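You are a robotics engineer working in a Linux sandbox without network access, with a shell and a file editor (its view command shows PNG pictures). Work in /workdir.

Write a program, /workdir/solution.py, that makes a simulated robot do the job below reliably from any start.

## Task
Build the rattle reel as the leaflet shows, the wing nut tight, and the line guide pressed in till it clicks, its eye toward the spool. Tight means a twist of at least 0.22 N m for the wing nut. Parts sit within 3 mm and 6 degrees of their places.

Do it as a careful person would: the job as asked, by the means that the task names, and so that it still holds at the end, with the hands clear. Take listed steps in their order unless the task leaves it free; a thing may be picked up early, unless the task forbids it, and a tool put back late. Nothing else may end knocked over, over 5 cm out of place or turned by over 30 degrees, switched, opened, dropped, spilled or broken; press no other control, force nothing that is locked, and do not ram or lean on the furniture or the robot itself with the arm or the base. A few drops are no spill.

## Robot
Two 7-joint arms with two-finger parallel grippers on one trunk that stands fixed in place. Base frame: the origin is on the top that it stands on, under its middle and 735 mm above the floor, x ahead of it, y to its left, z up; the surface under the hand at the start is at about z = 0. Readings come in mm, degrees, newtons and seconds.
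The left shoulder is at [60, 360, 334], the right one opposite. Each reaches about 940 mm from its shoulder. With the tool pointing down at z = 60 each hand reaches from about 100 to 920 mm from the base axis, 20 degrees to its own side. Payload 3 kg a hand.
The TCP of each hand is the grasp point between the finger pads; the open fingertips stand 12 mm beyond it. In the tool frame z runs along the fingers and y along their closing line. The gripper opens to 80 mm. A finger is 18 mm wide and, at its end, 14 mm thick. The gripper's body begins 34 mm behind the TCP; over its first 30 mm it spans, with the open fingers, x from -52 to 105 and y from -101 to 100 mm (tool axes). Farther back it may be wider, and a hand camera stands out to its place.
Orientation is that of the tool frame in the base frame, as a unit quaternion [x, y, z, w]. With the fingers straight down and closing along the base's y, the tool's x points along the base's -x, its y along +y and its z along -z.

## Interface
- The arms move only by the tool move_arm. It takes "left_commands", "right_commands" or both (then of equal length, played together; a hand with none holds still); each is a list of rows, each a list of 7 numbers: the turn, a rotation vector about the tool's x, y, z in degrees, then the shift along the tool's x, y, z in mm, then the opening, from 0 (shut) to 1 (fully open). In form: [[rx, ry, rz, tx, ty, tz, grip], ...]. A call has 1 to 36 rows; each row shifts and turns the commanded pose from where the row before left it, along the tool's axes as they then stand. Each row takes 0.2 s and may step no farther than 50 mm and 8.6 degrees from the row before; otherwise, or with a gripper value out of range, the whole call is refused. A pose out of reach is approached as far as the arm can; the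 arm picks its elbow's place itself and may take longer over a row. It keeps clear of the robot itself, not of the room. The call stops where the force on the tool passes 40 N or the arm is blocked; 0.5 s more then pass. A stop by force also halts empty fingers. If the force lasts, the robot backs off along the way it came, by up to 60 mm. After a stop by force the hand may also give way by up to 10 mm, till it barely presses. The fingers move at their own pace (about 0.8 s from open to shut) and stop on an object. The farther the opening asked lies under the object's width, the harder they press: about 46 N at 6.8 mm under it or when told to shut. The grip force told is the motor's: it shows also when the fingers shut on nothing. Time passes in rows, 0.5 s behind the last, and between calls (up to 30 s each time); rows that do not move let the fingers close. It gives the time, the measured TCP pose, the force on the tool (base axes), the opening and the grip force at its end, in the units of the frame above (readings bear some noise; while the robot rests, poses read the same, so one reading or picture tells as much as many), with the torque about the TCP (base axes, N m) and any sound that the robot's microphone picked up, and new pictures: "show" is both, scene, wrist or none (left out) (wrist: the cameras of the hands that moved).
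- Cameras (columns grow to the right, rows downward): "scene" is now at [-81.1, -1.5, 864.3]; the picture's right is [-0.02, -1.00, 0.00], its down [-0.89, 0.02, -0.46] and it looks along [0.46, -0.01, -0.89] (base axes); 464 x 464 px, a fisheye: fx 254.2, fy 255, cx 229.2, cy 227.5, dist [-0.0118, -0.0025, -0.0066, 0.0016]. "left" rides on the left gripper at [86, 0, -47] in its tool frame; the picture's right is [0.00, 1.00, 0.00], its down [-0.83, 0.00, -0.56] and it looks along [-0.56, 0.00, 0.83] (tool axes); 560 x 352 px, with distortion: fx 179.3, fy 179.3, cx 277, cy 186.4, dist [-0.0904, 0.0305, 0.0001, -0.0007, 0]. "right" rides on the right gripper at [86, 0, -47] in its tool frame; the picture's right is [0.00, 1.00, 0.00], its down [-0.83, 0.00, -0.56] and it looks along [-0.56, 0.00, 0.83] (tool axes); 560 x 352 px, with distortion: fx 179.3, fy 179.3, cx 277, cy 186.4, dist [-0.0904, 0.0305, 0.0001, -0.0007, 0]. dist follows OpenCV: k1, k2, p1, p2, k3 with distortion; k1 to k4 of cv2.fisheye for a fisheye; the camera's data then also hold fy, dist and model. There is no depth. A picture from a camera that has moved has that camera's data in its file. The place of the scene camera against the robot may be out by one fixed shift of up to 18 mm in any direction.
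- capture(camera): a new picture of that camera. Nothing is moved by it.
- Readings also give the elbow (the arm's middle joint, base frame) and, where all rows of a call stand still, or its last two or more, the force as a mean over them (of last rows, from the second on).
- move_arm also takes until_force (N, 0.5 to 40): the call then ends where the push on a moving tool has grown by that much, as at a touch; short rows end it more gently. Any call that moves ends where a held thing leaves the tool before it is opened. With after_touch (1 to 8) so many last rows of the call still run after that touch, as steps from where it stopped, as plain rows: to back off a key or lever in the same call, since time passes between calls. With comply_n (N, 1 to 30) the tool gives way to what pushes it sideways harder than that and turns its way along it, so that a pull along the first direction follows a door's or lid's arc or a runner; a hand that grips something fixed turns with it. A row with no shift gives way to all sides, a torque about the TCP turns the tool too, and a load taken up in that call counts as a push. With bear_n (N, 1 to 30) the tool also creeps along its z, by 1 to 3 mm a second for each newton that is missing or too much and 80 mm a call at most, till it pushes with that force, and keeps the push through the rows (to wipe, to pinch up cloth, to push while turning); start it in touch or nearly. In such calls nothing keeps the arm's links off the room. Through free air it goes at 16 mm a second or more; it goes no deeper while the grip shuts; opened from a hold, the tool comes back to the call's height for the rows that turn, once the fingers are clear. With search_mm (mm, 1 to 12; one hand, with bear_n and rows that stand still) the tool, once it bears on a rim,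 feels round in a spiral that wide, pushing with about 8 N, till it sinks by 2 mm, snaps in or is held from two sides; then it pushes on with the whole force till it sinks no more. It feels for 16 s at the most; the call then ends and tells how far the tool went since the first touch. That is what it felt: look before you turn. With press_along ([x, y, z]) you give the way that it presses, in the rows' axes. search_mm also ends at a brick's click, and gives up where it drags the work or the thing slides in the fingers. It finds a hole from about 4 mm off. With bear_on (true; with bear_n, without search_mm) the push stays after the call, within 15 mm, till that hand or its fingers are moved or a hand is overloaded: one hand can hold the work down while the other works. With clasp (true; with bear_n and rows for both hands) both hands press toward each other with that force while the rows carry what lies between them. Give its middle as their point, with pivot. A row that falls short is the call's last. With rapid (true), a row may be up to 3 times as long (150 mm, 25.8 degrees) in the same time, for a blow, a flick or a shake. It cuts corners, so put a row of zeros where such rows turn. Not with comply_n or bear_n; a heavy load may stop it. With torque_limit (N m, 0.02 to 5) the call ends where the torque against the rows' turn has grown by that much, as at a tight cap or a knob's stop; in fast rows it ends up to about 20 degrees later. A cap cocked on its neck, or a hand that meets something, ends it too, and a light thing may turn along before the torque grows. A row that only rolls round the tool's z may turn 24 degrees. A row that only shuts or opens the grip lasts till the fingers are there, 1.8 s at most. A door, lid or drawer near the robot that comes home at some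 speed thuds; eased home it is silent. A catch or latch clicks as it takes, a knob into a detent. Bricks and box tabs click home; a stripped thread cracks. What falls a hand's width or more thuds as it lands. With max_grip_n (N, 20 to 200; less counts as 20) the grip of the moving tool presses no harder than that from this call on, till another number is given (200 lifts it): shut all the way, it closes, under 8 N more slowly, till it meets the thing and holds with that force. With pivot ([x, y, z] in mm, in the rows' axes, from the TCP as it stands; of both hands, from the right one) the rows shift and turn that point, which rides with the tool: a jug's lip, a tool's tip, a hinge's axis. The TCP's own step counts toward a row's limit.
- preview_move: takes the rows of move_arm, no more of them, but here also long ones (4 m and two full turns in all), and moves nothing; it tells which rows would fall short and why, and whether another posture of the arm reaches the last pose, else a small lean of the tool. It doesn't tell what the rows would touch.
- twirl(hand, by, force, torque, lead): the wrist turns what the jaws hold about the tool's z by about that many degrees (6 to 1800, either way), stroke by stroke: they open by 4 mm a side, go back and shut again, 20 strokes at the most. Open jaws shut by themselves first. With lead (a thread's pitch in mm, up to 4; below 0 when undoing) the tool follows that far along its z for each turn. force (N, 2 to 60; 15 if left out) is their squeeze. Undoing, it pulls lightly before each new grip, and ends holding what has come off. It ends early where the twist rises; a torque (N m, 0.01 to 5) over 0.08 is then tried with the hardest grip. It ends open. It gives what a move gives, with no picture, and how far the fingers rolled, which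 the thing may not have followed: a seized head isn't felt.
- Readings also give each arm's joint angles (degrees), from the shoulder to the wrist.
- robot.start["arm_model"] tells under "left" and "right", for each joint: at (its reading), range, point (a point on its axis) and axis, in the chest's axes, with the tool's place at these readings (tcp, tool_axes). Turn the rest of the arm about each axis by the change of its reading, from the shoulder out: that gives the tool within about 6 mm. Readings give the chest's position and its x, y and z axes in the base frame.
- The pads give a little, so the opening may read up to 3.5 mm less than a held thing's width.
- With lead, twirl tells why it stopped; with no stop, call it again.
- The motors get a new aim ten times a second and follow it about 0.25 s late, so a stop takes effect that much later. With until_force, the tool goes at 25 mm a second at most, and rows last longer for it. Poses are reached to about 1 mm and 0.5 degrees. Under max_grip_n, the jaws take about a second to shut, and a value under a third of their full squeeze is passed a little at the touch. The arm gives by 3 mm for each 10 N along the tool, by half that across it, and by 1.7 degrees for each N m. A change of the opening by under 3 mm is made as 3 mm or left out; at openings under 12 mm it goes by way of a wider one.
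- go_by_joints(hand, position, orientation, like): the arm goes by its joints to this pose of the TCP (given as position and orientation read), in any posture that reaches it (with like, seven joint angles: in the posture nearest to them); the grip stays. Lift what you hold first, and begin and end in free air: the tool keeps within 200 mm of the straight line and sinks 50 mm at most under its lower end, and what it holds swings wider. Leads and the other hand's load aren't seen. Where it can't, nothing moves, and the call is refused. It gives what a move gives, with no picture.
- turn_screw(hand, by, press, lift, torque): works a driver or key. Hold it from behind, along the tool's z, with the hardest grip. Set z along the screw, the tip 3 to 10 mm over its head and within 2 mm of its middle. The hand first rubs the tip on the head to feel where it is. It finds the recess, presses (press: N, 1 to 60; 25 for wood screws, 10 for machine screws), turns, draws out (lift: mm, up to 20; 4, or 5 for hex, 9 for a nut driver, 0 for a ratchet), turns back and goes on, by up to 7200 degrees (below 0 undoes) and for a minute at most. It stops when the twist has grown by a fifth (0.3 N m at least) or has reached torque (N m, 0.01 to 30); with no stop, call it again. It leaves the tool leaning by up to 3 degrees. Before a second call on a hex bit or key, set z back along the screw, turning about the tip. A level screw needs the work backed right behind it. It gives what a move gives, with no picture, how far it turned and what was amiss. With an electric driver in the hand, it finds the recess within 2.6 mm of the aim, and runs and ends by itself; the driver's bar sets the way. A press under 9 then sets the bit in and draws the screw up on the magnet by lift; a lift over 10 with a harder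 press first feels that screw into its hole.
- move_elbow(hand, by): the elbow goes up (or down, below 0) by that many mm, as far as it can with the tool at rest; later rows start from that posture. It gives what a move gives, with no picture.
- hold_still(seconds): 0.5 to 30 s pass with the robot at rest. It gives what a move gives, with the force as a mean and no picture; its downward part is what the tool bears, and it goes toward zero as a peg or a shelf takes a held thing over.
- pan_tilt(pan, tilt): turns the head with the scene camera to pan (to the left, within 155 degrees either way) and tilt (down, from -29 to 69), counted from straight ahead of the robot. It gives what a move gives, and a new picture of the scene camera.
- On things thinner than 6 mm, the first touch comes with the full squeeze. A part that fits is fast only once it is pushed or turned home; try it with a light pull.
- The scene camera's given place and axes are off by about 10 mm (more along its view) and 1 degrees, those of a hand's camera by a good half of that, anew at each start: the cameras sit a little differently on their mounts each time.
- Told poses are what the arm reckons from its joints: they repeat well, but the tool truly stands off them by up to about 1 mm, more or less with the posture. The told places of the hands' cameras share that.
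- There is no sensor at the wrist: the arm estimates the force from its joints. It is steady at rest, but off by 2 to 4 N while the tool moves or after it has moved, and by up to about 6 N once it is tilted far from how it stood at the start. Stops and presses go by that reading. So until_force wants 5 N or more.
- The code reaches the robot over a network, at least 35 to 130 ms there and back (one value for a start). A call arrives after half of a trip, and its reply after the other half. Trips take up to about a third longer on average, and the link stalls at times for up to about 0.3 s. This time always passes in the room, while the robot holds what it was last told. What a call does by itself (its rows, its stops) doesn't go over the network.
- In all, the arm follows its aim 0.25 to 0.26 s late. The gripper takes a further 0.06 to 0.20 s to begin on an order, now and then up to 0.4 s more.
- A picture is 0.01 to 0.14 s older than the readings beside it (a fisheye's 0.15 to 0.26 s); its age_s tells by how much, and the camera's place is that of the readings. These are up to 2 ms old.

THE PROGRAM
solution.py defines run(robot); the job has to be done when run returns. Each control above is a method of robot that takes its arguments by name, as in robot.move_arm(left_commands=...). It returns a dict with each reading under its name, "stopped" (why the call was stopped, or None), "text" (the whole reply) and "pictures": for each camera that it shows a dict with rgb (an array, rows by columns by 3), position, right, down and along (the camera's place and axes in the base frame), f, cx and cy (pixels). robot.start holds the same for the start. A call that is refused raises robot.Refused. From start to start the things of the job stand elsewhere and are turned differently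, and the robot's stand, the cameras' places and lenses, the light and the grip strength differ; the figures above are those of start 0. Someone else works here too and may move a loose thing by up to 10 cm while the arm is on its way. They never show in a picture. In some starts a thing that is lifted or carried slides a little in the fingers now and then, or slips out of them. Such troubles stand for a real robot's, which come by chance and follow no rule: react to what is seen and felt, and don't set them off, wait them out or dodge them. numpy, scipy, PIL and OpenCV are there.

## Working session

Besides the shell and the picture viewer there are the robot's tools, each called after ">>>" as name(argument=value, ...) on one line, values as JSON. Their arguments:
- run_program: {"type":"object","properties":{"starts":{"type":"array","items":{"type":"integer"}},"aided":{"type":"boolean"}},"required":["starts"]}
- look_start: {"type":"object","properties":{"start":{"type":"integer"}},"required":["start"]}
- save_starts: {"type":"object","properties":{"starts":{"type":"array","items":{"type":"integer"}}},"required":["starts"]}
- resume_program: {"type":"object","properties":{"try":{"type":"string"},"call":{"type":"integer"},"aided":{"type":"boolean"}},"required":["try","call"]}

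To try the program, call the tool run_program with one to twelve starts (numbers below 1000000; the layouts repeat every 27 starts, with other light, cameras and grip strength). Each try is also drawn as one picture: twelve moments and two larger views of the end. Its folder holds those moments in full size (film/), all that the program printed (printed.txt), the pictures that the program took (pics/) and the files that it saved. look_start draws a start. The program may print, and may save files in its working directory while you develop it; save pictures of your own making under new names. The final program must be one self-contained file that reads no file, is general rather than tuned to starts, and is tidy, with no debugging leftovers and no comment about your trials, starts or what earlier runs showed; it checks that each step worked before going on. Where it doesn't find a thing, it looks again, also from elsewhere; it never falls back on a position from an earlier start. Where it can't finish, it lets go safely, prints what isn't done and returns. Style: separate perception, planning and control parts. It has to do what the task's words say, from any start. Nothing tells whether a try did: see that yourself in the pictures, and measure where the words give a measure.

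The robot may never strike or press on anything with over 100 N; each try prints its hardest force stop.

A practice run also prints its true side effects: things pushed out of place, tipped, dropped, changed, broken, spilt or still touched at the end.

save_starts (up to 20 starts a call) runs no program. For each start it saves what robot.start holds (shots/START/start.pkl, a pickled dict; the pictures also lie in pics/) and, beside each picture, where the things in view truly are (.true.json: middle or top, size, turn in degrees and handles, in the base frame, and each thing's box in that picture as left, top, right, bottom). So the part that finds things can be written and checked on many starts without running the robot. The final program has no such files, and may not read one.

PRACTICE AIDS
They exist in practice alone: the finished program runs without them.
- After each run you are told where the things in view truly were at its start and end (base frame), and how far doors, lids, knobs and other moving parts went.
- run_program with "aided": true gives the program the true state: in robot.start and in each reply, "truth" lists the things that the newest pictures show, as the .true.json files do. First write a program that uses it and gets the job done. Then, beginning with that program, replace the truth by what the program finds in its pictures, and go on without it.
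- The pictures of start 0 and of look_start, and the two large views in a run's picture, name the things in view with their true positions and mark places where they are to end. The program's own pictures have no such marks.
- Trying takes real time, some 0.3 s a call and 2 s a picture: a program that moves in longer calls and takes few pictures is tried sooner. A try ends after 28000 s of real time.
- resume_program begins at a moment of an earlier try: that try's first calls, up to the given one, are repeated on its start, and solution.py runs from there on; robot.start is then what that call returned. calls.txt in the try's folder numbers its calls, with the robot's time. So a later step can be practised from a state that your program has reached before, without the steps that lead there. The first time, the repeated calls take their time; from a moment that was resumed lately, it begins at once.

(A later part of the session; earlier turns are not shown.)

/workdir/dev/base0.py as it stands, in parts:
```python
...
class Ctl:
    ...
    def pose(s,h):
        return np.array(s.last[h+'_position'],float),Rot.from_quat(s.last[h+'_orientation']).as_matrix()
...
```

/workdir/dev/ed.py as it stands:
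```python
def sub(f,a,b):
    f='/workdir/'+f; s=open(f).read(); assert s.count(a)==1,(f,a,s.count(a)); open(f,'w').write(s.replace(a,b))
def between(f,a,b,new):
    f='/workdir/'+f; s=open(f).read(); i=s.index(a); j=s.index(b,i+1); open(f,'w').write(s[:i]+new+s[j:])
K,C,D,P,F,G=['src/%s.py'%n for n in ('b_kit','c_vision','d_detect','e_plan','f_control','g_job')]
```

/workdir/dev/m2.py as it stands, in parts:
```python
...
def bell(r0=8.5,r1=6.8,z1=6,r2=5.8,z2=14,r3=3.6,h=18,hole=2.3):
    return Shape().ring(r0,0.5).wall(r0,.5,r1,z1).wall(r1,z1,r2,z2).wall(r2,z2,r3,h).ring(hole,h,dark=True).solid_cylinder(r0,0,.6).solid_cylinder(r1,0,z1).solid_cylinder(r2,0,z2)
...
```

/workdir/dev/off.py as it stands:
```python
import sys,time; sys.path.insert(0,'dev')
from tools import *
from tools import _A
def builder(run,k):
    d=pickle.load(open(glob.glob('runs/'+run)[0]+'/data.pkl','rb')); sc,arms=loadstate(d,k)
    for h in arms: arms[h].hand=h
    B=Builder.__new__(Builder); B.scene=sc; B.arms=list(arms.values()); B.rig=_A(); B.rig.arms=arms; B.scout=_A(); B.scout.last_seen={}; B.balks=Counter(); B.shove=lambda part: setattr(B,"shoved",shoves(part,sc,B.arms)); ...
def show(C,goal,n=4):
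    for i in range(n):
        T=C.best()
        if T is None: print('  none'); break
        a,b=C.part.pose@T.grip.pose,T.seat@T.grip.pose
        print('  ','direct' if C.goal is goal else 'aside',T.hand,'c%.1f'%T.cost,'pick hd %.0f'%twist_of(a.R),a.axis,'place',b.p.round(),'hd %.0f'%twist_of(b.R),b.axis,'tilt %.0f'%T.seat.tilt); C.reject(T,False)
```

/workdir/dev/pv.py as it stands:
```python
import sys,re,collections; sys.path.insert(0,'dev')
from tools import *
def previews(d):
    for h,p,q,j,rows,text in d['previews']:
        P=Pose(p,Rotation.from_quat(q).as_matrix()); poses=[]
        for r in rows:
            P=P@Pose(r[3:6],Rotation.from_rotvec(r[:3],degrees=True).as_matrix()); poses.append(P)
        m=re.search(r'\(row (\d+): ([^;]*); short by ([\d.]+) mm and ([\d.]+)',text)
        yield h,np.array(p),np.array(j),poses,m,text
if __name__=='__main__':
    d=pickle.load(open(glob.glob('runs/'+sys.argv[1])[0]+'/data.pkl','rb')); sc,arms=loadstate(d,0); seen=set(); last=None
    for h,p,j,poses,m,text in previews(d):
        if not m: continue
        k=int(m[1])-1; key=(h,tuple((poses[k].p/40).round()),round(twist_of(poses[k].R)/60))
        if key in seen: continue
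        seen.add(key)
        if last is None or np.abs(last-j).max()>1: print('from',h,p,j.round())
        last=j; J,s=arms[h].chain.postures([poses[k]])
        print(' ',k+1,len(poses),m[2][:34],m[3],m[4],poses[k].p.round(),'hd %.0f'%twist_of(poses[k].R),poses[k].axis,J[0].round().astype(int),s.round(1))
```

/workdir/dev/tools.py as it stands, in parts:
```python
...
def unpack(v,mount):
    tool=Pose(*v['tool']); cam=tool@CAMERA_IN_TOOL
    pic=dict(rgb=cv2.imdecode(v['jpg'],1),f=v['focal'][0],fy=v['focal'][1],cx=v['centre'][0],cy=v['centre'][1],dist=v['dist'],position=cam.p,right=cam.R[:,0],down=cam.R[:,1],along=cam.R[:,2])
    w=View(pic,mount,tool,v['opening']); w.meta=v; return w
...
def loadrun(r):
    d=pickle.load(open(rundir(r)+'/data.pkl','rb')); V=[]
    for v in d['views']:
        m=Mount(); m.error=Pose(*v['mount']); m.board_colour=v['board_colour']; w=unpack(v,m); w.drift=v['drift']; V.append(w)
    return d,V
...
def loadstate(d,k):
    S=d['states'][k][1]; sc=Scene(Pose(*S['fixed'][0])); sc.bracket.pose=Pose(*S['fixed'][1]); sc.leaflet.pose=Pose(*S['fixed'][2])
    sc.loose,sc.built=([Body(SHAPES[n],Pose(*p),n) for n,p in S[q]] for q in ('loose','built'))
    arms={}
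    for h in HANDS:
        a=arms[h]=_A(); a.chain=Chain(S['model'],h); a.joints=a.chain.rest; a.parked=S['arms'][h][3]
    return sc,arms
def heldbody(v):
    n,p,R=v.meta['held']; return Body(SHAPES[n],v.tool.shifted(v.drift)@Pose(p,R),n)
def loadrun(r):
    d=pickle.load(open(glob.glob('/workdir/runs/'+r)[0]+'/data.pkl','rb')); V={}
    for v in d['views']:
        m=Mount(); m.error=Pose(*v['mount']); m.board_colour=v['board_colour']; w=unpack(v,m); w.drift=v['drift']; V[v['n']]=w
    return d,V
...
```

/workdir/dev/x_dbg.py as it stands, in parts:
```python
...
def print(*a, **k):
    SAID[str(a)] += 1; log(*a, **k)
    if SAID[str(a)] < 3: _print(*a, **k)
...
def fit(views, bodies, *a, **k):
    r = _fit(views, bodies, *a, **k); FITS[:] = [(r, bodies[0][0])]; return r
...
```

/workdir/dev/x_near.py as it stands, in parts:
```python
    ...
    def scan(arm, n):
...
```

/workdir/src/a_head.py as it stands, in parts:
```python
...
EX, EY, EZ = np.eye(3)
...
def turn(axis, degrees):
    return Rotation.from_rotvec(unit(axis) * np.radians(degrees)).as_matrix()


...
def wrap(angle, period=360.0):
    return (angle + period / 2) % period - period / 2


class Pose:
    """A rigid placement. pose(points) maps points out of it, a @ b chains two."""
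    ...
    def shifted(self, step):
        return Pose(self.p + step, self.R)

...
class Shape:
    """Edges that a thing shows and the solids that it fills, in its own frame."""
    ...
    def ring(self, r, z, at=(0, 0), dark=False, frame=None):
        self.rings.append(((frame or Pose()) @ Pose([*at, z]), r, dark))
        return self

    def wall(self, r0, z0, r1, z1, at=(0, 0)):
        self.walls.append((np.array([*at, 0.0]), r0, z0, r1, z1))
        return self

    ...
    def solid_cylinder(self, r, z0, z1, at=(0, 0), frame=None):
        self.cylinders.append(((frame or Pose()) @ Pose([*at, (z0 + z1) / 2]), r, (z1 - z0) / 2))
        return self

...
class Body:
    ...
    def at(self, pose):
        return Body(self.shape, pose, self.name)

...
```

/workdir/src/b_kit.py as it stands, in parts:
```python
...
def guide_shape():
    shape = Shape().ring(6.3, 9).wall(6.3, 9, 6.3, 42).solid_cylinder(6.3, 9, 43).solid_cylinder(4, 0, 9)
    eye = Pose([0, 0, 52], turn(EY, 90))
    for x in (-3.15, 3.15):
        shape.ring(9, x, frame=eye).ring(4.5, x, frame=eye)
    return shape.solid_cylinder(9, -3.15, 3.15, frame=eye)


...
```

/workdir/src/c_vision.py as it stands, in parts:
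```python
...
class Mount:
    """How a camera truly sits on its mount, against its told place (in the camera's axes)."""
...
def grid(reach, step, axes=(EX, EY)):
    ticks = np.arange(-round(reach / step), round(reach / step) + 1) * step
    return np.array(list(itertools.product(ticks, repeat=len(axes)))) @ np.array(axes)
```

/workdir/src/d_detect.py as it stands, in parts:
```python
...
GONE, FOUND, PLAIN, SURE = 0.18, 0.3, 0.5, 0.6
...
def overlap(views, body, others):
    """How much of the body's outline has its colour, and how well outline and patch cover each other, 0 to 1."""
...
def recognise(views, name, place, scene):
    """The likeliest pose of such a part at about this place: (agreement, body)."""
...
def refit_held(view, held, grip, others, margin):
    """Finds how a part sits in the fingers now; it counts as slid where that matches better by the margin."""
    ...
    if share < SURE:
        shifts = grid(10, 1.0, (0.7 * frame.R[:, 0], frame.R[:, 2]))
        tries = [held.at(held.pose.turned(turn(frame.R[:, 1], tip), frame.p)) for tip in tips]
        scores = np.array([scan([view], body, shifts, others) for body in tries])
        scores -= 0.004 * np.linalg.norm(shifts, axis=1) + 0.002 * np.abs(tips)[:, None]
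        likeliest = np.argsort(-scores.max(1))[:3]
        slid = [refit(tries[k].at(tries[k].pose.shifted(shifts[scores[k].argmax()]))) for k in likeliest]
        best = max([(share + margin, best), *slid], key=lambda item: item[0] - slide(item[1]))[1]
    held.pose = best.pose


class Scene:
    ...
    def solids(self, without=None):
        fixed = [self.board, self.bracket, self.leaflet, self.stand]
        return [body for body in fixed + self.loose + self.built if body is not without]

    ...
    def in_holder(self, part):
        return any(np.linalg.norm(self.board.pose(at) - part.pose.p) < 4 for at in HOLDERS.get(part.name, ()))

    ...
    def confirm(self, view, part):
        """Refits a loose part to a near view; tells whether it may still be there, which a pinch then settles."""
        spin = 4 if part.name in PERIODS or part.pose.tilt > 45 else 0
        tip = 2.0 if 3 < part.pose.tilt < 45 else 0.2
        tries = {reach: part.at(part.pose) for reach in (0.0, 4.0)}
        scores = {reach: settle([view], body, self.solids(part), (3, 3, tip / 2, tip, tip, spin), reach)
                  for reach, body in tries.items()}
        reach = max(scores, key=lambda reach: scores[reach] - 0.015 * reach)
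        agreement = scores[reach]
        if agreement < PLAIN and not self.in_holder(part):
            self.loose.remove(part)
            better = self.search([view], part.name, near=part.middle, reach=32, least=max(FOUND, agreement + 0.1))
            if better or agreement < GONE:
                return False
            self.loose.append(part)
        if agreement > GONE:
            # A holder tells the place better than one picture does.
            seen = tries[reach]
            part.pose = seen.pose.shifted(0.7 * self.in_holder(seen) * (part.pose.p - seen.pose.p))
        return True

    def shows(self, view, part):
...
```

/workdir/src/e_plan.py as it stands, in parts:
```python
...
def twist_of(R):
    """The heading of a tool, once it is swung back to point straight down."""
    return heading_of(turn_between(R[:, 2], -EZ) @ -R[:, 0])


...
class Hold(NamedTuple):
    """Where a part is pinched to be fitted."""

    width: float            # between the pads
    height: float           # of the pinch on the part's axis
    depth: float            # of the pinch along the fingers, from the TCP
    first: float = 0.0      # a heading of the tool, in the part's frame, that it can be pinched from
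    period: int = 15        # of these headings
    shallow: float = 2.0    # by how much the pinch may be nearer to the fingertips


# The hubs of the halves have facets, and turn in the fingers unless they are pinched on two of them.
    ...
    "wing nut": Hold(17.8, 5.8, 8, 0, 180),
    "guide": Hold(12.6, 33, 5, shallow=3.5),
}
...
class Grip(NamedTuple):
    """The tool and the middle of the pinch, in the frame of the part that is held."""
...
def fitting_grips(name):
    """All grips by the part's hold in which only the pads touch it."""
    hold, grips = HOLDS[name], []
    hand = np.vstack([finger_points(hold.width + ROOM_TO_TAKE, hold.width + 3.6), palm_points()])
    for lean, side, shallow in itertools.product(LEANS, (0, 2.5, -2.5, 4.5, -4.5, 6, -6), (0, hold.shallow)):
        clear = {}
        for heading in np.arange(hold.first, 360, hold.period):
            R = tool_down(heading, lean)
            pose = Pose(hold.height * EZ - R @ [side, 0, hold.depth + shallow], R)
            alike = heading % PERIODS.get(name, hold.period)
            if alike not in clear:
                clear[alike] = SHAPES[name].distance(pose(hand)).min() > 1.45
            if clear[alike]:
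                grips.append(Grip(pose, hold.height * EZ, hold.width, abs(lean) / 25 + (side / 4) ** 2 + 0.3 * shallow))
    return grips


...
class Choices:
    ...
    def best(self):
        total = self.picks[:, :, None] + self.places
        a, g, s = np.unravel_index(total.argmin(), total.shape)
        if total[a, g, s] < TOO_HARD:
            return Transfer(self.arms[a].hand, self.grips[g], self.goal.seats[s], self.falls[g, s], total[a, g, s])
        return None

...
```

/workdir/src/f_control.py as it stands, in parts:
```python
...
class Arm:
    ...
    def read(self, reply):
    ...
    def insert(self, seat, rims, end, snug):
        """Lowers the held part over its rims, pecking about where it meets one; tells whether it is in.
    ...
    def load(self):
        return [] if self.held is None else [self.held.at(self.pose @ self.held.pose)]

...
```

View /tmp/o.png

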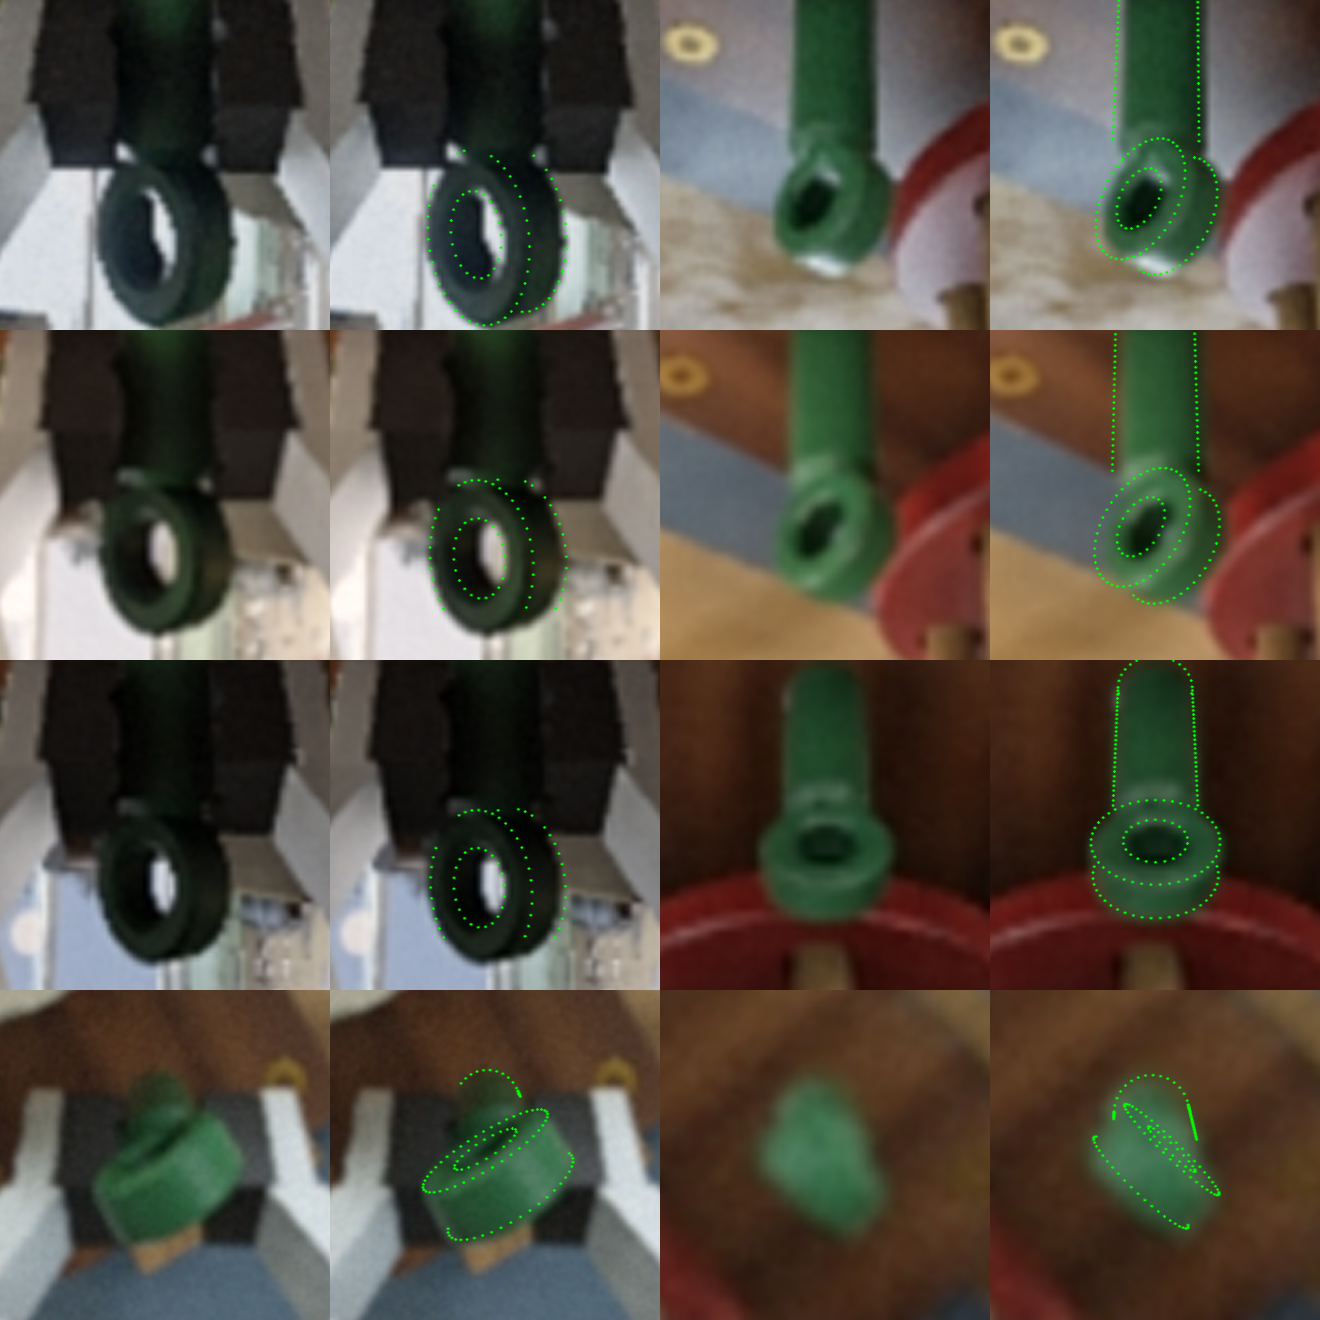

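```bash
cd /workdir; cat > dev/t.py <<'EOF'
from off import *
S=[]
for r in sorted(glob.glob('runs/0[4-6]*/data.pkl')):
    try: d=pickle.load(open(r,'rb'))
    except Exception: continue
    vs=d.get('views',[])
    for i,v in enumerate(vs):
        if isinstance(v,dict) and v.get('held') and v['held'][0]=='guide' and v.get('truth'):
            t=[t for t in v['truth'] if t['name']=='line guide']
            if t and 'mount' in v: S.append((r[5:-9],v,vs[i-1],t[0],d['states'][max(k for k in d['states'] if isinstance(k,int))][1]))
pickle.dump(S,open('/tmp/guides.pkl','wb')); print(len(S))
EOF
python3 -c "import sys,os;sys.path.insert(0,'dev');exec(open('dev/t.py').read())"
cat > dev/t.py <<'EOF'
from off import *
S=pickle.load(open('/tmp/guides.pkl','rb'))
def mk(v):
    m=Mount(); m.error=Pose(*v['mount']); m.board_colour=v['board_colour']; w=unpack(v,m); w.drift=v['drift']; return w
for run,v,pv,t,st in S:
    w=mk(v); b=heldbody(w); y0=b.pose.yaw; lean=np.degrees(np.arcsin(-w.tool.R[2,0]))
    ty=t['yaw']; tp=[q['yaw'] for q in pv['truth'] if q['name']=='line guide']
    g=Grip(None,33*EZ,12.6); refit_held(w,b,g,[],0.25)
    print(run,v['hand'][0],'lean %3.0f hd %4.0f'%(lean,twist_of(w.tool.R)),'holder',tp,'true %.0f tilt %d prior err %4.1f refit err %4.1f'%(ty,t['tilt'],wrap(y0-ty,180),wrap(b.pose.yaw-ty,180)))
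EOF
python3 -c "import sys,os;sys.path.insert(0,'dev');exec(open('dev/t.py').read())" | sort -k4 -n
```

```text
53
041_start23 r lean -53 hd  105 holder [-48.0] true -48 tilt 9 prior err  3.3 refit err 10.2
041_start23 r lean -52 hd  106 holder [-48.0] true -46 tilt 7 prior err  0.9 refit err  7.1
041_start23 r lean -43 hd  105 holder [-45.0] true -48 tilt 0 prior err  3.3 refit err  0.9
046_start147 r lean -43 hd  105 holder [-45.0] true -48 tilt 0 prior err  2.9 refit err  6.2
046_start156 r lean -43 hd  105 holder [-45.0] true -47 tilt 0 prior err  1.8 refit err  1.2
048_start139 r lean -43 hd  105 holder [-45.0] true -43 tilt 0 prior err -1.8 refit err -0.8
048_start143 r lean -43 hd  105 holder [-45.0] true -44 tilt 0 prior err -0.6 refit err -1.4
052_start217 r lean -43 hd  105 holder [-45.0] true -44 tilt 0 prior err -1.2 refit err -1.6
052_start218 r lean -43 hd  105 holder [-45.0] true -48 tilt 0 prior err  3.0 refit err -2.9
052_start219 r lean -43 hd  105 holder [-45.0] true -45 tilt 0 prior err  0.1 refit err  0.3
052_start221 r lean -43 hd  105 holder [-45.0] true -47 tilt 0 prior err  1.9 refit err  0.3
052_start223 r lean -43 hd  105 holder [-45.0] true -43 tilt 0 prior err -2.0 refit err -3.6
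052_start228 r lean -43 hd  105 holder [-45.0] true -45 tilt 1 prior err  0.4 refit err -0.1
052_start229 r lean -43 hd  105 holder [-45.0] true -44 tilt 0 prior err -0.8 refit err  2.3
057_start216 r lean -43 hd  105 holder [-45.0] true -44 tilt 0 prior err -1.3 refit err -0.6
057_start231 r lean -43 hd  105 holder [-45.0] true -45 tilt 0 prior err  0.1 refit err -2.4
057_start232 r lean -43 hd  105 holder [-45.0] true -40 tilt 0 prior err -4.8 refit err  0.6
057_start235 r lean -43 hd  105 holder [-45.0] true -41 tilt 0 prior err -4.1 refit err -3.9
057_start236 r lean -43 hd  105 holder [-45.0] true -43 tilt 1 prior err -2.0 refit err -2.4
057_start240 r lean -43 hd  105 holder [-45.0] true -41 tilt 0 prior err -4.1 refit err -0.2
057_start241 r lean -43 hd  105 holder [-45.0] true -42 tilt 0 prior err -2.8 refit err -2.0
058_start237 r lean -43 hd  105 holder [-45.0] true -48 tilt 0 prior err  3.0 refit err -0.3
058_start243 r lean -43 hd  105 holder [-45.0] true -42 tilt 0 prior err -2.9 refit err  1.9
058_start244 r lean -43 hd  105 holder [-45.0] true -42 tilt 0 prior err -3.4 refit err -0.3
058_start245 r lean -43 hd  106 holder [-45.0] true -43 tilt 0 prior err -1.2 refit err  1.0
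058_start246 r lean -43 hd  105 holder [-45.0] true -44 tilt 0 prior err -1.1 refit err -0.0
063_start297 r lean -43 hd  105 holder [-45.0] true -43 tilt 0 prior err -1.9 refit err -1.5
063_start298 r lean -43 hd  105 holder [-45.0] true -41 tilt 0 prior err -4.2 refit err -0.6
063_start299 r lean -43 hd  105 holder [-45.0] true -44 tilt 0 prior err -1.7 refit err -2.5
063_start301 r lean -43 hd  105 holder [-45.0] true -39 tilt 0 prior err -6.1 refit err -0.3
063_start304 r lean -43 hd  105 holder [-45.0] true -46 tilt 1 prior err  1.1 refit err -2.4
063_start305 r lean -43 hd  105 holder [-45.0] true -44 tilt 0 prior err -1.0 refit err  0.0
063_start306 r lean -43 hd  104 holder [-45.0] true -44 tilt 0 prior err -1.2 refit err -1.3
063_start308 r lean -43 hd  105 holder [-45.0] true -49 tilt 0 prior err  3.4 refit err  0.9
058_start239 r lean -31 hd   90 holder [-45.0] true -43 tilt 0 prior err -2.2 refit err  0.2
063_start302 r lean -31 hd   90 holder [-45.0] true -41 tilt 1 prior err -4.1 refit err -0.9
041_start23 l lean  -0 hd  -45 holder [10.0] true -47 tilt 1 prior err  1.9 refit err  2.3
052_start233 l lean  -0 hd  -46 holder [-96.0] true -46 tilt 0 prior err  0.3 refit err -0.0
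063_start303 l lean  10 hd  -45 holder [-100.0] true -44 tilt 0 prior err -0.8 refit err -0.6
044_start109 l lean  31 hd  -90 holder [-45.0] true -132 tilt 90 prior err 86.9 refit err 69.2
044_start118 l lean  31 hd  -90 holder [-45.0] true 49 tilt 90 prior err 85.8 refit err -62.9
046_start158 l lean  31 hd  -90 holder [-45.0] true -48 tilt 0 prior err  3.0 refit err  0.9
048_start144 l lean  31 hd  -90 holder [-45.0] true -46 tilt 1 prior err  1.1 refit err  2.7
052_start226 l lean  31 hd  -91 holder [-45.0] true -47 tilt 1 prior err  1.6 refit err  0.5
052_start233 l lean  31 hd  -91 holder [-45.0] true -39 tilt 2 prior err -6.4 refit err  5.9
057_start220 l lean  31 hd  -90 holder [-45.0] true -48 tilt 1 prior err  3.4 refit err  1.2
057_start227 l lean  31 hd  -90 holder [-45.0] true -49 tilt 2 prior err  3.8 refit err  9.5
057_start230 l lean  31 hd  -90 holder [-45.0] true -49 tilt 0 prior err  4.3 refit err  3.5
057_start234 l lean  31 hd  -90 holder [-45.0] true -46 tilt 0 prior err  1.1 refit err  7.8
058_start224 l lean  31 hd  -89 holder [-45.0] true -45 tilt 2 prior err  0.6 refit err  1.2
063_start300 l lean  31 hd  -91 holder [-45.0] true -46 tilt 0 prior err  0.8 refit err  8.1
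063_start303 l lean  31 hd  -90 holder [-45.0] true -46 tilt 1 prior err  1.2 refit err 10.8
063_start307 l lean  31 hd  -90 holder [-45.0] true -47 tilt 1 prior err  2.3 refit err  6.4
```

```bash
cd /workdir; cat > dev/t.py <<'EOF'
from off import *
S=pickle.load(open('/tmp/guides.pkl','rb'))
def mk(v):
    m=Mount(); m.error=Pose(*v['mount']); m.board_colour=v['board_colour']; w=unpack(v,m); w.drift=v['drift']; return w
W=[(mk(v),t) for run,v,pv,t,st in S if t['tilt']<3]
def shape(r,h,ri):
    s = Shape().ring(6.3, 9).wall(6.3, 9, 6.3, 42).solid_cylinder(6.3, 9, 43).solid_cylinder(4, 0, 9)
    eye = Pose([0, 0, 52], turn(EY, 90))
    for x in (-h, h):
        s.ring(r, x, frame=eye)
        if ri: s.ring(ri, x, frame=eye)
    return s.solid_cylinder(r, -h, h, frame=eye)
for r,h,ri in ((9,3.15,4.5),(9,3.15,0),(8.8,3.0,4.7),(8.8,3.0,0),(8.7,2.9,4.8),(8.7,3.15,4.8),(8.8,2.8,4.8),(8.5,3.0,4.8)):
    E={0:[],1:[]}
    for w,t in W:
        b=heldbody(w); b.shape=shape(r,h,ri); lean=np.degrees(np.arcsin(-w.tool.R[2,0]))
        refit_held(w,b,Grip(None,33*EZ,12.6),[],0.25); E[lean>-20].append(wrap(b.pose.yaw-t['yaw'],180))
    print(r,h,ri,*['mean %.1f sd %.1f max %.1f |'%(np.mean(e),np.std(e),np.abs(e).max()) for e in E.values()])
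EOF
python3 -c "import sys,os;sys.path.insert(0,'dev');exec(open('dev/t.py').read())"
```

```text
9 3.15 4.5 mean -0.5 sd 1.9 max 6.2 | mean 4.0 sd 3.6 max 10.8 |
9 3.15 0 mean -1.0 sd 1.5 max 3.9 | mean 6.8 sd 4.1 max 13.0 |
8.8 3.0 4.7 mean -0.9 sd 2.0 max 5.1 | mean 1.8 sd 2.5 max 6.4 |
8.8 3.0 0 mean -1.3 sd 2.0 max 5.2 | mean 4.7 sd 4.1 max 12.6 |
8.7 2.9 4.8 mean -1.1 sd 2.5 max 7.0 | mean 0.9 sd 1.2 max 3.0 |
8.7 3.15 4.8 mean -0.9 sd 2.2 max 4.0 | mean 2.2 sd 3.0 max 6.0 |
8.8 2.8 4.8 mean -0.8 sd 3.0 max 5.8 | mean 1.5 sd 2.1 max 5.8 |
8.5 3.0 4.8 mean -1.5 sd 2.4 max 5.9 | mean 1.7 sd 2.2 max 5.4 |
```

```bash
cd /workdir; cat > /tmp/e.py <<'EOF'
import sys; sys.path.insert(0,'dev')
from ed import *
sub(K,'''    for x in (-3.15, 3.15):
        shape.ring(9, x, frame=eye).ring(4.5, x, frame=eye)
''','''    for x in (-3.0, 3.0):
        shape.ring(8.8, x, frame=eye).ring(4.7, x, frame=eye)
''')
sub(D,'''    held.pose = best.pose

''','''    # A picture tells the guide's turn to a few degrees only, and a pinch seldom turns it.
    doubtful = np.clip(wrap(held.pose.yaw - best.pose.yaw), -2.5, 2.5) * (held.name == "guide")
    held.pose = best.pose @ Pose(R=turn(EZ, doubtful))

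''')
sub(D,'''        if agreement > GONE:
            # A holder tells the place better than one picture does.
            seen = tries[reach]
            part.pose = seen.pose.shifted(0.7 * self.in_holder(seen) * (part.pose.p - seen.pose.p))
        return True
''','''        seen = tries[reach].pose
        if self.in_holder(tries[reach]) and abs(wrap(seen.yaw - part.pose.yaw)) < 9:
            # A holder tells the pose better than one picture does.
            seen = Pose(0.3 * seen.p + 0.7 * part.pose.p, part.pose.R)
        if agreement > GONE:
            part.pose = seen
        return True
''')
sub(P,'''    shallow: float = 2.0    # by how much the pinch may be nearer to the fingertips
''','''    shallow: float = 2.0    # by how much the pinch may be nearer to the fingertips
    lean: float = 0.0       # the best one; below 0 the camera looks down on the part and sees how it is turned
''')
sub(P,'"guide": Hold(12.6, 33, 5, shallow=3.5),','"guide": Hold(12.6, 33, 5, shallow=3.5, lean=-43),')
sub(P,'''                grips.append(Grip(pose, hold.height * EZ, hold.width, abs(lean) / 25 + (side / 4) ** 2 + 0.3 * shallow))''','''                cost = abs(lean - hold.lean) / 25 + (side / 4) ** 2 + 0.3 * shallow
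                grips.append(Grip(pose, hold.height * EZ, hold.width, cost))''')
EOF
python3 /tmp/e.py; grep -n "doubtful" -B3 -A3 src/d_detect.py; sed -n 1,45p runs/063_start297/log.txt | cut -c1-200; python3 dev/pv.py 063_start297 | head -8 | cut -c1-330
```

```text
248-        slid = [refit(tries[k].at(tries[k].pose.shifted(shifts[scores[k].argmax()]))) for k in likeliest]
249-        best = max([(share + margin, best), *slid], key=lambda item: item[0] - slide(item[1]))[1]
250-    # A picture tells the guide's turn to a few degrees only, and a pinch seldom turns it.
251:    doubtful = np.clip(wrap(held.pose.yaw - best.pose.yaw), -2.5, 2.5) * (held.name == "guide")
252:    held.pose = best.pose @ Pose(R=turn(EZ, doubtful))
253-
254-
255-class Scene:
 search red half 7 [(np.float64(0.7), array([ 176., -250.,   31.]), 11)]
 search cream half 7 [(np.float64(0.7), array([237.,  26.,  25.]), 0)]
 search bell 7 [(np.float64(0.69), array([ 635., -275.,    9.]), 0), (np.float64(0.65), array([ 470., -465.,    9.]), 0), (np.float64(0.51), array([ 479., -336.,   21.]), 0)]
 search spacer 7 [(np.float64(0.47), array([670., -94.,  12.]), 89), (np.float64(0.46), array([ 495., -421.,   12.]), 89)]
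 search spacer 0 []
  ELBOW left [420.8 263.1 430.3] [ 70.2 -47.1 -40.5 134.3 -27.8  86.3  27.5] [ 33.  -34.3 -14.3 135.8  -8.   78.8   8. ] True
 search spacer 3 [(np.float64(0.38), array([ 496., -423.,   12.]), 90)]
 search wing nut 7 []
0 place_part spacer call 55 t 109 short 0
 search wing nut 7 []
 search wing nut 3 []
 search wing nut 3 []
 search wing nut 3 [(np.float64(0.36), array([ 553., -297.,   19.]), 123)]
 search wing nut 3 []
 search wing nut 0 []
 search wing nut 3 []
 search wing nut 0 []
 search wing nut 1 []
 search wing nut 2 []
 search wing nut 0 []
 search wing nut 3 []
 search wing nut 3 []
 search wing nut 3 []
 search wing nut 3 []
 search wing nut 3 [(np.float64(0.36), array([328.,  89.,  11.]), 25)]
 search wing nut 2 []
 search wing nut 3 []
 search spacer 1 []
  missed right 15.9 12.0 [ 3. -0.  4.] [0. 0. 6.] [-0.   0.2 -1. ]
Trying again: the fingers missed the spacer.
0 place_part spacer call 430 t 642 short 137
 search spacer 3 []
 search spacer 7 [(np.float64(0.45), array([  93., -106.,   18.]), 0), (np.float64(0.37), array([681., -86.,  12.]), 89)]
 search spacer 3 [(np.float64(0.49), array([  92., -106.,   19.]), 0)]
 search wing nut 7 [(np.float64(0.51), array([ 496., -427.,   11.]), 0)]
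 take l c1.0 lean 0 hd -15>-15 fall 51 agr 0.66 moved [ 0.6 -0.4  0. ] w 22.3/24
 held 0.73 end 51.4 d [ 0.2  0.1 -0.6] [-0.1  0.9  0. ] off [ 0.1 -0.1  0.6] 
 seen True 0.88 n102 [-0.5  0.2  0.6] true (array([-0.3, -0.3, -1. ]), 59.0, 0)
1 place_part bushing call 542 t 826 short 137
 take l c2.5 lean 0 hd 0>-15 fall 0 agr 0.43 moved [ 0.4 -0.1 -0. ] w 12.0/12
 held 0.61 end 0.0 d [-0.2  0.3 -1.4] [ 0.1  0.5 -0. ] off [0.6 0.1 0.2] 
 seen True 0.42 n156 [ 0.3 -0.6  0.5] true (array([ 0. , -0.7, -0.5]), -60.0, 0)
2 place_part red half call 562 t 854 short 137
 take l c5.1 lean 20 hd -130>-142 fall 11 agr 0.57 moved [ 0.6 -0.   0.6] w 21.2/22
  ELBOW left [ 301.1 -215.3  186.6] [ -1.8  52.9  69.6 114.1 -26.3  42.4 -67.3] [  34.2   25.2   29.2  113.9   28.1   42.8 -102.7] True
from left [421.3 263.2 430. ] [ 15. -33.   0. 136.   0.  78.  -0.]
  14 17 the arm would meet the robot's bod 38.0 15.0 [  69. -156.  209.] hd 165 [ 0.46 -0.27 -0.85] [ 94   2   0 139 -54  36 -57] [0.]
  15 17 the arm would meet the robot's bod 75.0 14.0 [  37. -209.  191.] hd 150 [ 0.5  -0.29 -0.82] [ 98  13   0 128 -56  40 -67] [1.]
from left [421.8 263.  429.9] [ 19. -33.  -3. 136.  -2.  78.   2.]
  15 15 the arm would meet the other arm 10.0 0.0 [ 278. -450.  172.] hd 120 [ 0.29 -0.5  -0.82] [  75   51    0   76  -25   20 -145] [0.]
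  13 15 the arm would meet the other arm 9.0 3.0 [ 278. -450.  132.] hd 120 [ 0.13 -0.23 -0.97] [  76   64    0   52   -5   50 -162] [0.1]
  12 15 the arm would meet the other arm 26.0 8.0 [ 282. -426.  200.] hd 127 [ 0.28 -0.48 -0.83] [  74   45    0   83  -23   20 -140] [0.]
from left [ 277.8 -449.2  130.8] [ 60.  60.  18.  65.  20.  36. 112.]Exception ignored on flushing sys.stdout:
BrokenPipeError: [Errno 32] Broken pipe
```

```bash
cd /workdir; sed -n 6,40p runs/063_start300/log.txt | cut -c1-170; echo; grep -n -B12 -A3 "felt to go in" runs/063_start298/log.txt runs/063_start307/log.txt | cut -d- -f3- | cut -c1-170
```

```text
 search spacer 7 [(np.float64(0.87), array([ 327., -105.,   18.]), 0), (np.float64(0.43), array([ 155., -186.,   24.]), 90)]
 search wing nut 7 [(np.float64(0.65), array([ 154., -182.,   23.]), 0)]
0 place_part spacer call 61 t 109 short 0
 take l c0.8 lean 0 hd -158>-45 fall 51 agr 0.91 moved [0.5 0.9 0. ] w 22.0/24
 held 0.75 end 51.4 d [-0.2 -0.1 -0.3] [-0.   0.8 -0. ] off [ 0.6  0.5 -0.1] 
 seen True 0.92 n103 [-0.3 -0.1  0.6] true (array([-0.5, -0.4, -0.5]), -153.0, 0)
1 place_part bushing call 81 t 150 short 0
 take l c2.5 lean 0 hd -45>-60 fall 0 agr 0.45 moved [ 0.4 -0.1  0. ] w 11.8/12
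 held 0.90 end 0.0 d [-0.4  0.1 -1.3] [-0.5  0.8 -0. ] off [ 1.1  0.2 -0.3] 
 seen True 0.90 n156 [-0.  -0.7  0.3] true (array([-0.9, -0.5,  0. ]), -60.0, 0)
2 move_away bell call 101 t 178 short 0
 take ASIDE tilt 97>26 r c6.7 lean 19 hd 133>-180 fall 8 agr 0.67 moved [ 1.6 -0.4  0. ] w 14.4/15
  REACH 119 time: 221.1 | left_position: [421.7, 263.4, 429.5] | left_orientation: [0.131, 0.991, 0.002, -0.007] | left_wrist_force: [-1.4, 1.8, 0.1] | left_wrist_torque:
  ELBOW right [291.7 -74.6 124.7] [ 128.7   34.7  -36.3  156.3   92.4  -30.9 -174.6] [ 126.4   33.7  -34.5  156.4   91.5  -32.2 -174.4] True
  REACH 120 time: 221.9 | left_position: [421.7, 263.4, 429.4] | left_orientation: [0.131, 0.991, 0.002, -0.008] | left_wrist_force: [-1.4, 1.9, 0.1] | left_wrist_torque:
  STOP 120 [291.9 -74.5 102.7] reach
Trying again: the arm didn't get there with the bell.
 search bell 1 [(np.float64(0.7), array([317., -87.,  19.]), 97)]
2 move_away bell call 139 t 238 short 12
 take ASIDE tilt 97>26 r c9.6 lean 9 hd 148>-120 fall 9 agr 0.67 moved [-0.2 -0.2 -0. ] w 14.8/16
2 place_part red half call 157 t 285 short 12
 take l c2.5 lean 0 hd -82>-82 fall 8 agr 0.82 moved [ 0.6  0.2 -0. ] w 21.3/22
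 held 0.71 end 8.4 d [-0.7 -0.1 -0. ] [-0.1  0.7  0.6] off [ 0.8 -0.3 -0.4] 
 seen True 0.72 n584 [-0.6 -0.6 -0.5] true (array([-0.6, -0.4, -0.5]), -44.0, 0)
3 place_part bell call 181 t 328 short 12
 take l c2.1 lean -20 hd 150>-135 fall 0 agr 0.59 moved [ 0.3 -0.  -0. ] w 13.3/14
 held 0.69 end 3.0 d [-0.   0.1 -0.1] [0.1 0.8 0. ] off [ 0.8 -0.2 -1.1] yaw 75.7
 seen False 0.00 n0 [0. 0. 0.] true (array([ 0.2, -0.2,  0.2]), 156.0, 0)
 seen True 0.41 n45 [-0.   0.1 -0. ] true (array([-0.1, -0.3,  0.2]), 156.0, 0)
4 place_part bell call 208 t 366 short 12
 take l c2.4 lean 19 hd -107>-74 fall 3 agr 0.67 moved [0.3 0.1 0. ] w 12.9/14
 held 0.61 end 5.1 d [-0.   0.  -0.1] [-0.  -0.9  0. ] off [ 1.  -0.4 -0.6] yaw 75.7
 seen True 0.70 n81 [ 0.6  0.4 -0.6] true (array([-0.2,  1.5,  0.3]), 130.0, 0)
5 place_part bell call 228 t 392 short 12
 take l c3.4 lean -9 hd 180>-14 fall 5 agr 0.53 moved [ 0.4 -0.3 -0. ] w 14.1/14

 search bell 7 [(np.float64(0.41), array([ 534., -194.,   21.]), 0), (np.float64(0.37), array([ 546., -179.,    7.]), 97)]
 search bell 3 [(np.float64(0.36), array([ 535., -194.,   21.]), 0)]
 search bell 1 []
 take ASIDE tilt 0>0 r c1.0 lean 0 hd 61>150 fall 0 agr 0.44 moved [ 0.2 -0.2 -0. ] w 13.3/14
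5 place_part bell call 307 t 523 short 0
 take r c1.9 lean -20 hd 180>-15 fall 0 agr 0.51 moved [-0.4 -0.1  0. ] w 12.9/14
 held 0.26 end 3.0 d [ 0.  -0.1 -0. ] [-0.  -0.1 -0. ] off [-0.2 -1.3 -1.3] yaw 75.2
 seen False 0.35 n39 [-0.1  0.3 -0.2] true (array([-0.9,  2.3,  0.7]), 6.0, 0)
 seen False 0.34 n53 [-0.1 -0.1 -0.1] true (array([-1.2,  2.4,  0.7]), 6.0, 0)
 seen False 0.35 n78 [0.4 0.1 0.2] true (array([-1.2,  2.5,  0.7]), 6.0, 0)
 seen False 0.35 n64 [-0.4 -0.2  0.5] true (array([-1.6,  2.5,  0.7]), 6.0, 0)
 search bell 4 []
runs/063_start298/log.txt:54:The bell was felt to go in, but can't be seen there.
6 place_part rung call 343 t 574 short 0
 take l c0.0 lean 0 hd -120>-120 fall 0 agr 0.37 moved [-0.2 -0.2 -0. ] w 8.7/10
 held 0.73 end 3.0 d [ 0.1  0.2 -1. ] [-0.2  2.   0. ] off [-0.1 -0.5 -1.6] yaw 74.4

 take l c2.4 lean -19 hd 131>-135 fall 0 agr 0.61 moved [ 0.4  0.1 -0. ] w 13.2/14
 held 0.61 end 3.0 d [ 0.   0.1 -0.1] [0.1 0.8 0. ] off [ 1.1 -0.3 -0.7] yaw -44.6
 seen False 0.33 n10 [-0.3  0.2  0.1] true (array([-1.7, -0.2,  0.1]), 21.0, 0)
 seen True 0.49 n63 [-0.1  0.1 -0.1] true (array([-1.7, -0.1,  0.1]), 21.0, 0)
4 place_part bell call 171 t 321 short 0
 take r c3.3 lean -43 hd -14>105 fall 0 agr 0.75 moved [0.2 0.1 0. ] w 12.9/14
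 held 0.35 end 3.0 d [ 0.2 -0.1  0.4] [ 0.  -0.2  0. ] off [ 0.1  0.4 -0.2] yaw -45.1
 seen False 0.31 n84 [ 0.3 -0.3 -0.3] true (array([ 1.5, -1.5,  0.2]), 131.0, 0)
 seen False 0.36 n65 [ 0.3 -0.1 -0.1] true (array([ 2. , -1.6,  0.2]), 131.0, 0)
 seen False 0.26 n74 [ 0.1 -0.2  0. ] true (array([ 2. , -1.5,  0.2]), 131.0, 0)
 seen False 0.23 n73 [ 0.9 -0.2  0.4] true (array([ 2.1, -1.6,  0.2]), 131.0, 0)
 search bell 4 []
runs/063_start307/log.txt:37:The bell was felt to go in, but can't be seen there.
5 place_part bell call 211 t 383 short 0
 take r c2.7 lean -20 hd -42>-15 fall 0 agr 0.64 moved [ 0.1 -0.2  0. ] w 13.8/14
 held 0.64 end 3.0 d [ 0.1 -0.1 -0.4] [-0. -0. -0.] off [ 0.9  0.2 -0.5] yaw -45.6
```

```bash
cd /workdir; sed -n 1,40p runs/063_start308/log.txt | cut -c1-170; echo; sed -n 1,26p runs/063_start307/log.txt | cut -c1-170
```

```text
 search red half 7 [(np.float64(0.73), array([ 104., -176.,   31.]), 10)]
 search cream half 7 [(np.float64(0.82), array([172.,  67.,  24.]), 0)]
 search bell 7 [(np.float64(0.63), array([ 559., -342.,    9.]), 0), (np.float64(0.46), array([295., -46.,  21.]), 0), (np.float64(0.43), array([ 308., -303.,   21.]), 0)
 search bell 3 [(np.float64(0.48), array([295., -47.,  21.]), 0)]
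 search bell 3 [(np.float64(0.51), array([ 307., -304.,   21.]), 0)]
 search spacer 7 [(np.float64(0.82), array([ 191., -129.,   18.]), 0), (np.float64(0.37), array([ 62., -84.,  24.]), 89)]
 search wing nut 7 [(np.float64(0.45), array([ 469., -162.,   23.]), 0), (np.float64(0.32), array([  89., -110.,   20.]), 26)]
 search wing nut 3 [(np.float64(0.64), array([ 469., -163.,   22.]), 0)]
0 place_part spacer call 78 t 142 short 0
 take l c1.2 lean 0 hd -60>-60 fall 51 agr 0.94 moved [ 0.6 -0.4  0. ] w 23.1/24
 held 0.72 end 51.2 d [-0.4  0.  -0.3] [-0.1  0.5  0. ] off [ 0.4 -0.2 -0.5] 
 seen True 0.92 n102 [-0.6  0.3  0.2] true (array([-0.1,  1. , -0.7]), -105.0, 0)
1 place_part bushing call 102 t 177 short 0
 take l c2.5 lean 0 hd -45>-45 fall 0 agr 0.45 moved [ 0.3 -0.2 -0. ] w 11.9/12
 held 0.80 end 0.0 d [-0.4 -0.1 -1.3] [-0.1 -0.6  0. ] off [ 0.4 -0.4 -0.4] 
 seen True 0.49 n156 [0.5 0.1 0.1] true (array([ 0.3, -0. , -0.2]), -45.0, 0)
2 move_away wing nut call 122 t 203 short 0
  SHOVE right [ 447.6 -141.6   25.2] [ 482.9 -177.    25.2] [ 0.  0. -1.]
 search wing nut 3 [(np.float64(0.7), array([ 500., -189.,   22.]), 0)]
2 move_away wing nut call 146 t 247 short 0
  SHOVE right [ 489.9 -175.6   26.6] [ 426.3 -111.9   26.6] [-0.1 -0.1 -1. ]
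 search wing nut 3 [(np.float64(0.72), array([ 447., -135.,   23.]), 0)]
2 move_away wing nut call 166 t 292 short 0
 take ASIDE tilt 0>0 l c12.0 lean -43 hd -175>-48 fall 0 agr 0.64 moved [-2.  -2.4  0. ] w 15.8/20
2 move_away bell call 187 t 335 short 0
 search bell 1 []
 take ASIDE tilt 0>0 l c0.6 lean 0 hd -126>-120 fall 0 agr 0.45 moved [-0.9 -0.6  0. ] w 12.9/14
2 place_part red half call 204 t 361 short 0
 search red half 1 []
Trying again: the red half isn't where it was.
2 place_part red half call 209 t 371 short 0
 search red half 3 [(np.float64(0.7), array([  22., -125.,   29.]), 8)]
 take l c3.5 lean -11 hd -52>-68 fall 10 agr 0.71 moved [-0.9 -0.2 -0.4] w 21.1/22
 held 0.74 end 10.0 d [-0.2 -0.3 -0.2] [-0.3  0.2 -0.1] off [ 0.5  1.1 -0.3] 
 seen True 0.68 n582 [ 0.3 -0.3  0.1] true (array([ 0.7, -1.9, -0.7]), -166.0, 0)
3 place_part bell call 250 t 420 short 8
 take l c1.9 lean -19 hd -59>-135 fall 0 agr 0.53 moved [ 0.7 -0.4 -0. ] w 13.2/14
 held 0.62 end 3.0 d [-0.   0.1 -0.4] [0.1 0.4 0. ] off [ 1.2  1.7 -0.6] yaw 74.4
 seen False 0.00 n6 [-0.3  0.6 -0.4] true (array([-1.5, -1.6, -0. ]), -112.0, 0)
 seen True 0.57 n65 [-0.4 -0.9 -0.8] true (array([-1.8, -1.5, -0. ]), -112.0, 0)

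 search red half 7 [(np.float64(0.79), array([  76., -115.,   34.]), 0), (np.float64(0.44), array([193.,  84.,  34.]), 0)]
 search cream half 7 [(np.float64(0.79), array([193.,  84.,  24.]), 0)]
 search bell 7 [(np.float64(0.72), array([ 506., -427.,    9.]), 0), (np.float64(0.58), array([ 439., -464.,    9.]), 0), (np.float64(0.57), array([ 333., -367.,   21.]),
 search spacer 7 [(np.float64(0.89), array([ 630., -214.,    6.]), 0), (np.float64(0.48), array([686., -91.,  12.]), 89)]
 search wing nut 7 [(np.float64(0.64), array([ 137., -203.,   10.]), 0)]
0 place_part spacer call 37 t 58 short 0
 take r c3.4 lean -31 hd -30>30 fall 51 agr 0.84 moved [ 0.1  0.3 -0. ] w 22.8/24
 held 0.73 end 51.3 d [-0.3 -0.1 -0.4] [-0.1 -1.2 -0.1] off [ 0.7  0.5 -0.9] 
 seen True 0.90 n99 [-0.5 -0.1  0.3] true (array([-1.7, -0.2, -0.6]), 13.0, 0)
1 place_part bushing call 62 t 126 short 0
 take l c3.1 lean 0 hd -60>-60 fall 0 agr 0.44 moved [ 0.3 -0.2 -0. ] w 11.1/12
 held 0.90 end 0.0 d [-0.3 -0.2 -0.3] [ 0.3  0.  -0. ] off [ 1.2 -0.3 -0.3] 
 seen True 0.76 n157 [ 0.3 -0.5  0.5] true (array([-1.3, -0.5, -0.1]), -35.0, 0)
2 move_away wing nut call 86 t 164 short 0
  SHOVE left [ 147.2 -213.    13.2] [ 182.5 -248.4   13.2] [ 0.  0. -1.]
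 search wing nut 3 [(np.float64(0.62), array([ 159., -228.,   10.]), 0)]
2 move_away wing nut call 106 t 199 short 0
 take ASIDE tilt 0>0 l c6.9 lean -30 hd 7>60 fall 0 agr 0.67 moved [ 0.5 -0.1  0. ] w 3.3/4
  touch holding [ 0.2 -0.4  0.4] F [-0.7  1.7  1.5]
2 place_part red half call 123 t 229 short 0
 take l c2.2 lean 0 hd 120>-7 fall 8 agr 0.71 moved [0.2 0.  0.1] w 21.0/22
 held 0.63 end 9.8 d [ 0.6 -0.  -1.2] [-0.   0.3 -0.3] off [ 0.9 -0.6  0.3] 
 seen True 0.67 n540 [-0.3 -0.9 -0. ] true (array([-1.2, -0.3, -0.6]), 75.0, 0)
3 place_part bell call 144 t 276 short 0
 take l c2.4 lean -19 hd 131>-135 fall 0 agr 0.61 moved [ 0.4  0.1 -0. ] w 13.2/14
 held 0.61 end 3.0 d [ 0.   0.1 -0.1] [0.1 0.8 0. ] off [ 1.1 -0.3 -0.7] yaw -44.6
```

```bash
cd /workdir; cat > dev/t.py <<'EOF'
from off import *
d,V=loadrun('063_start297'); sc,arms=loadstate(d,0)
print(list(V)[:12]); sc.loose=[b for b in sc.loose if b.name!='spacer']
vs=[V[k] for k in list(V)[7:10]]
for name in ('spacer','wing nut'):
    a,b=recognise(vs,name,np.array([496,-423,12.]),sc); print(name,a,b.middle,b.pose.tilt)
for run,k,lo,hi in (('063_start298',6,307,343),('063_start307',5,171,211)):
    d,V=loadrun(run); sc,arms=loadstate(d,k); bell=sc.built[-1]
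    for n in [n for n in V if lo<n<=hi][-4:]:
        v=V[n]; others=sc.solids(bell); out=[]
        for reach,s in ((0,.5),(0,1.2),(2,.5)):
            seen=bell.at(bell.pose)
            if reach:
                sh=grid(reach,.5); seen.pose=seen.pose.shifted(sh[scan([v],seen,sh,others).argmax()])
            share=fit([v],[(seen,(s,s,1,1,1,0))],others); out+=['%.2f %.2f'%(share,overlap([v],seen,others)[0]),(seen.middle-bell.middle).round(1)]
        print(run,n,*out)
EOF
python3 -c "import sys,os;sys.path.insert(0,'dev');exec(open('dev/t.py').read())"
```

```text
[9, 13, 17, 25, 29, 33, 37, 47, 51, 55, 59, 63]
spacer 0.3363055654759941 [ 500.58 -424.88    6.07] 0.20920531613561794
wing nut 0.683291728387184 [ 497.33 -426.52   10.08] 0.11570659503387894
063_start298 327 0.25 0.70 [0.3 0.4 0.2] 0.55 0.70 [-0.1  1.9 -0.1] 0.53 0.70 [-0.   1.9 -0.1]
063_start298 331 0.35 0.85 [-0.3 -0.  -0.2] 0.35 0.86 [-0.6 -0.  -0.1] 0.25 0.79 [ 0.6  1.3 -0.2]
063_start298 335 0.34 0.63 [0.5 0.1 0.1] 0.31 0.64 [0.5 1.5 0.2] 0.30 0.66 [ 0.3  1.9 -0.1]
063_start298 343 0.35 0.67 [-0.5 -0.2  0.5] 0.39 0.74 [-1.6 -0.2  0.3] 0.45 0.77 [-2.   1.5 -0.3]
063_start307 195 0.29 0.60 [-0.2  0.1 -0. ] 0.39 0.72 [ 0.9 -1.  -0.3] 0.56 0.78 [ 1.9 -2.1 -0.1]
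063_start307 199 0.38 0.56 [ 0.4 -0.1 -0.1] 0.48 0.66 [ 1.6 -1.  -0.2] 0.53 0.70 [ 1.7 -2.  -0.1]
063_start307 203 0.34 0.53 [ 0.  0. -0.] 0.43 0.70 [ 1.8 -1.1  0.3] 0.42 0.69 [ 1.8 -0.9  0.2]
063_start307 211 0.23 0.68 [ 1.  -0.2  0.4] 0.47 0.80 [ 2.5 -1.9  0.6] 0.45 0.80 [ 2.6 -2.1  0.2]
```

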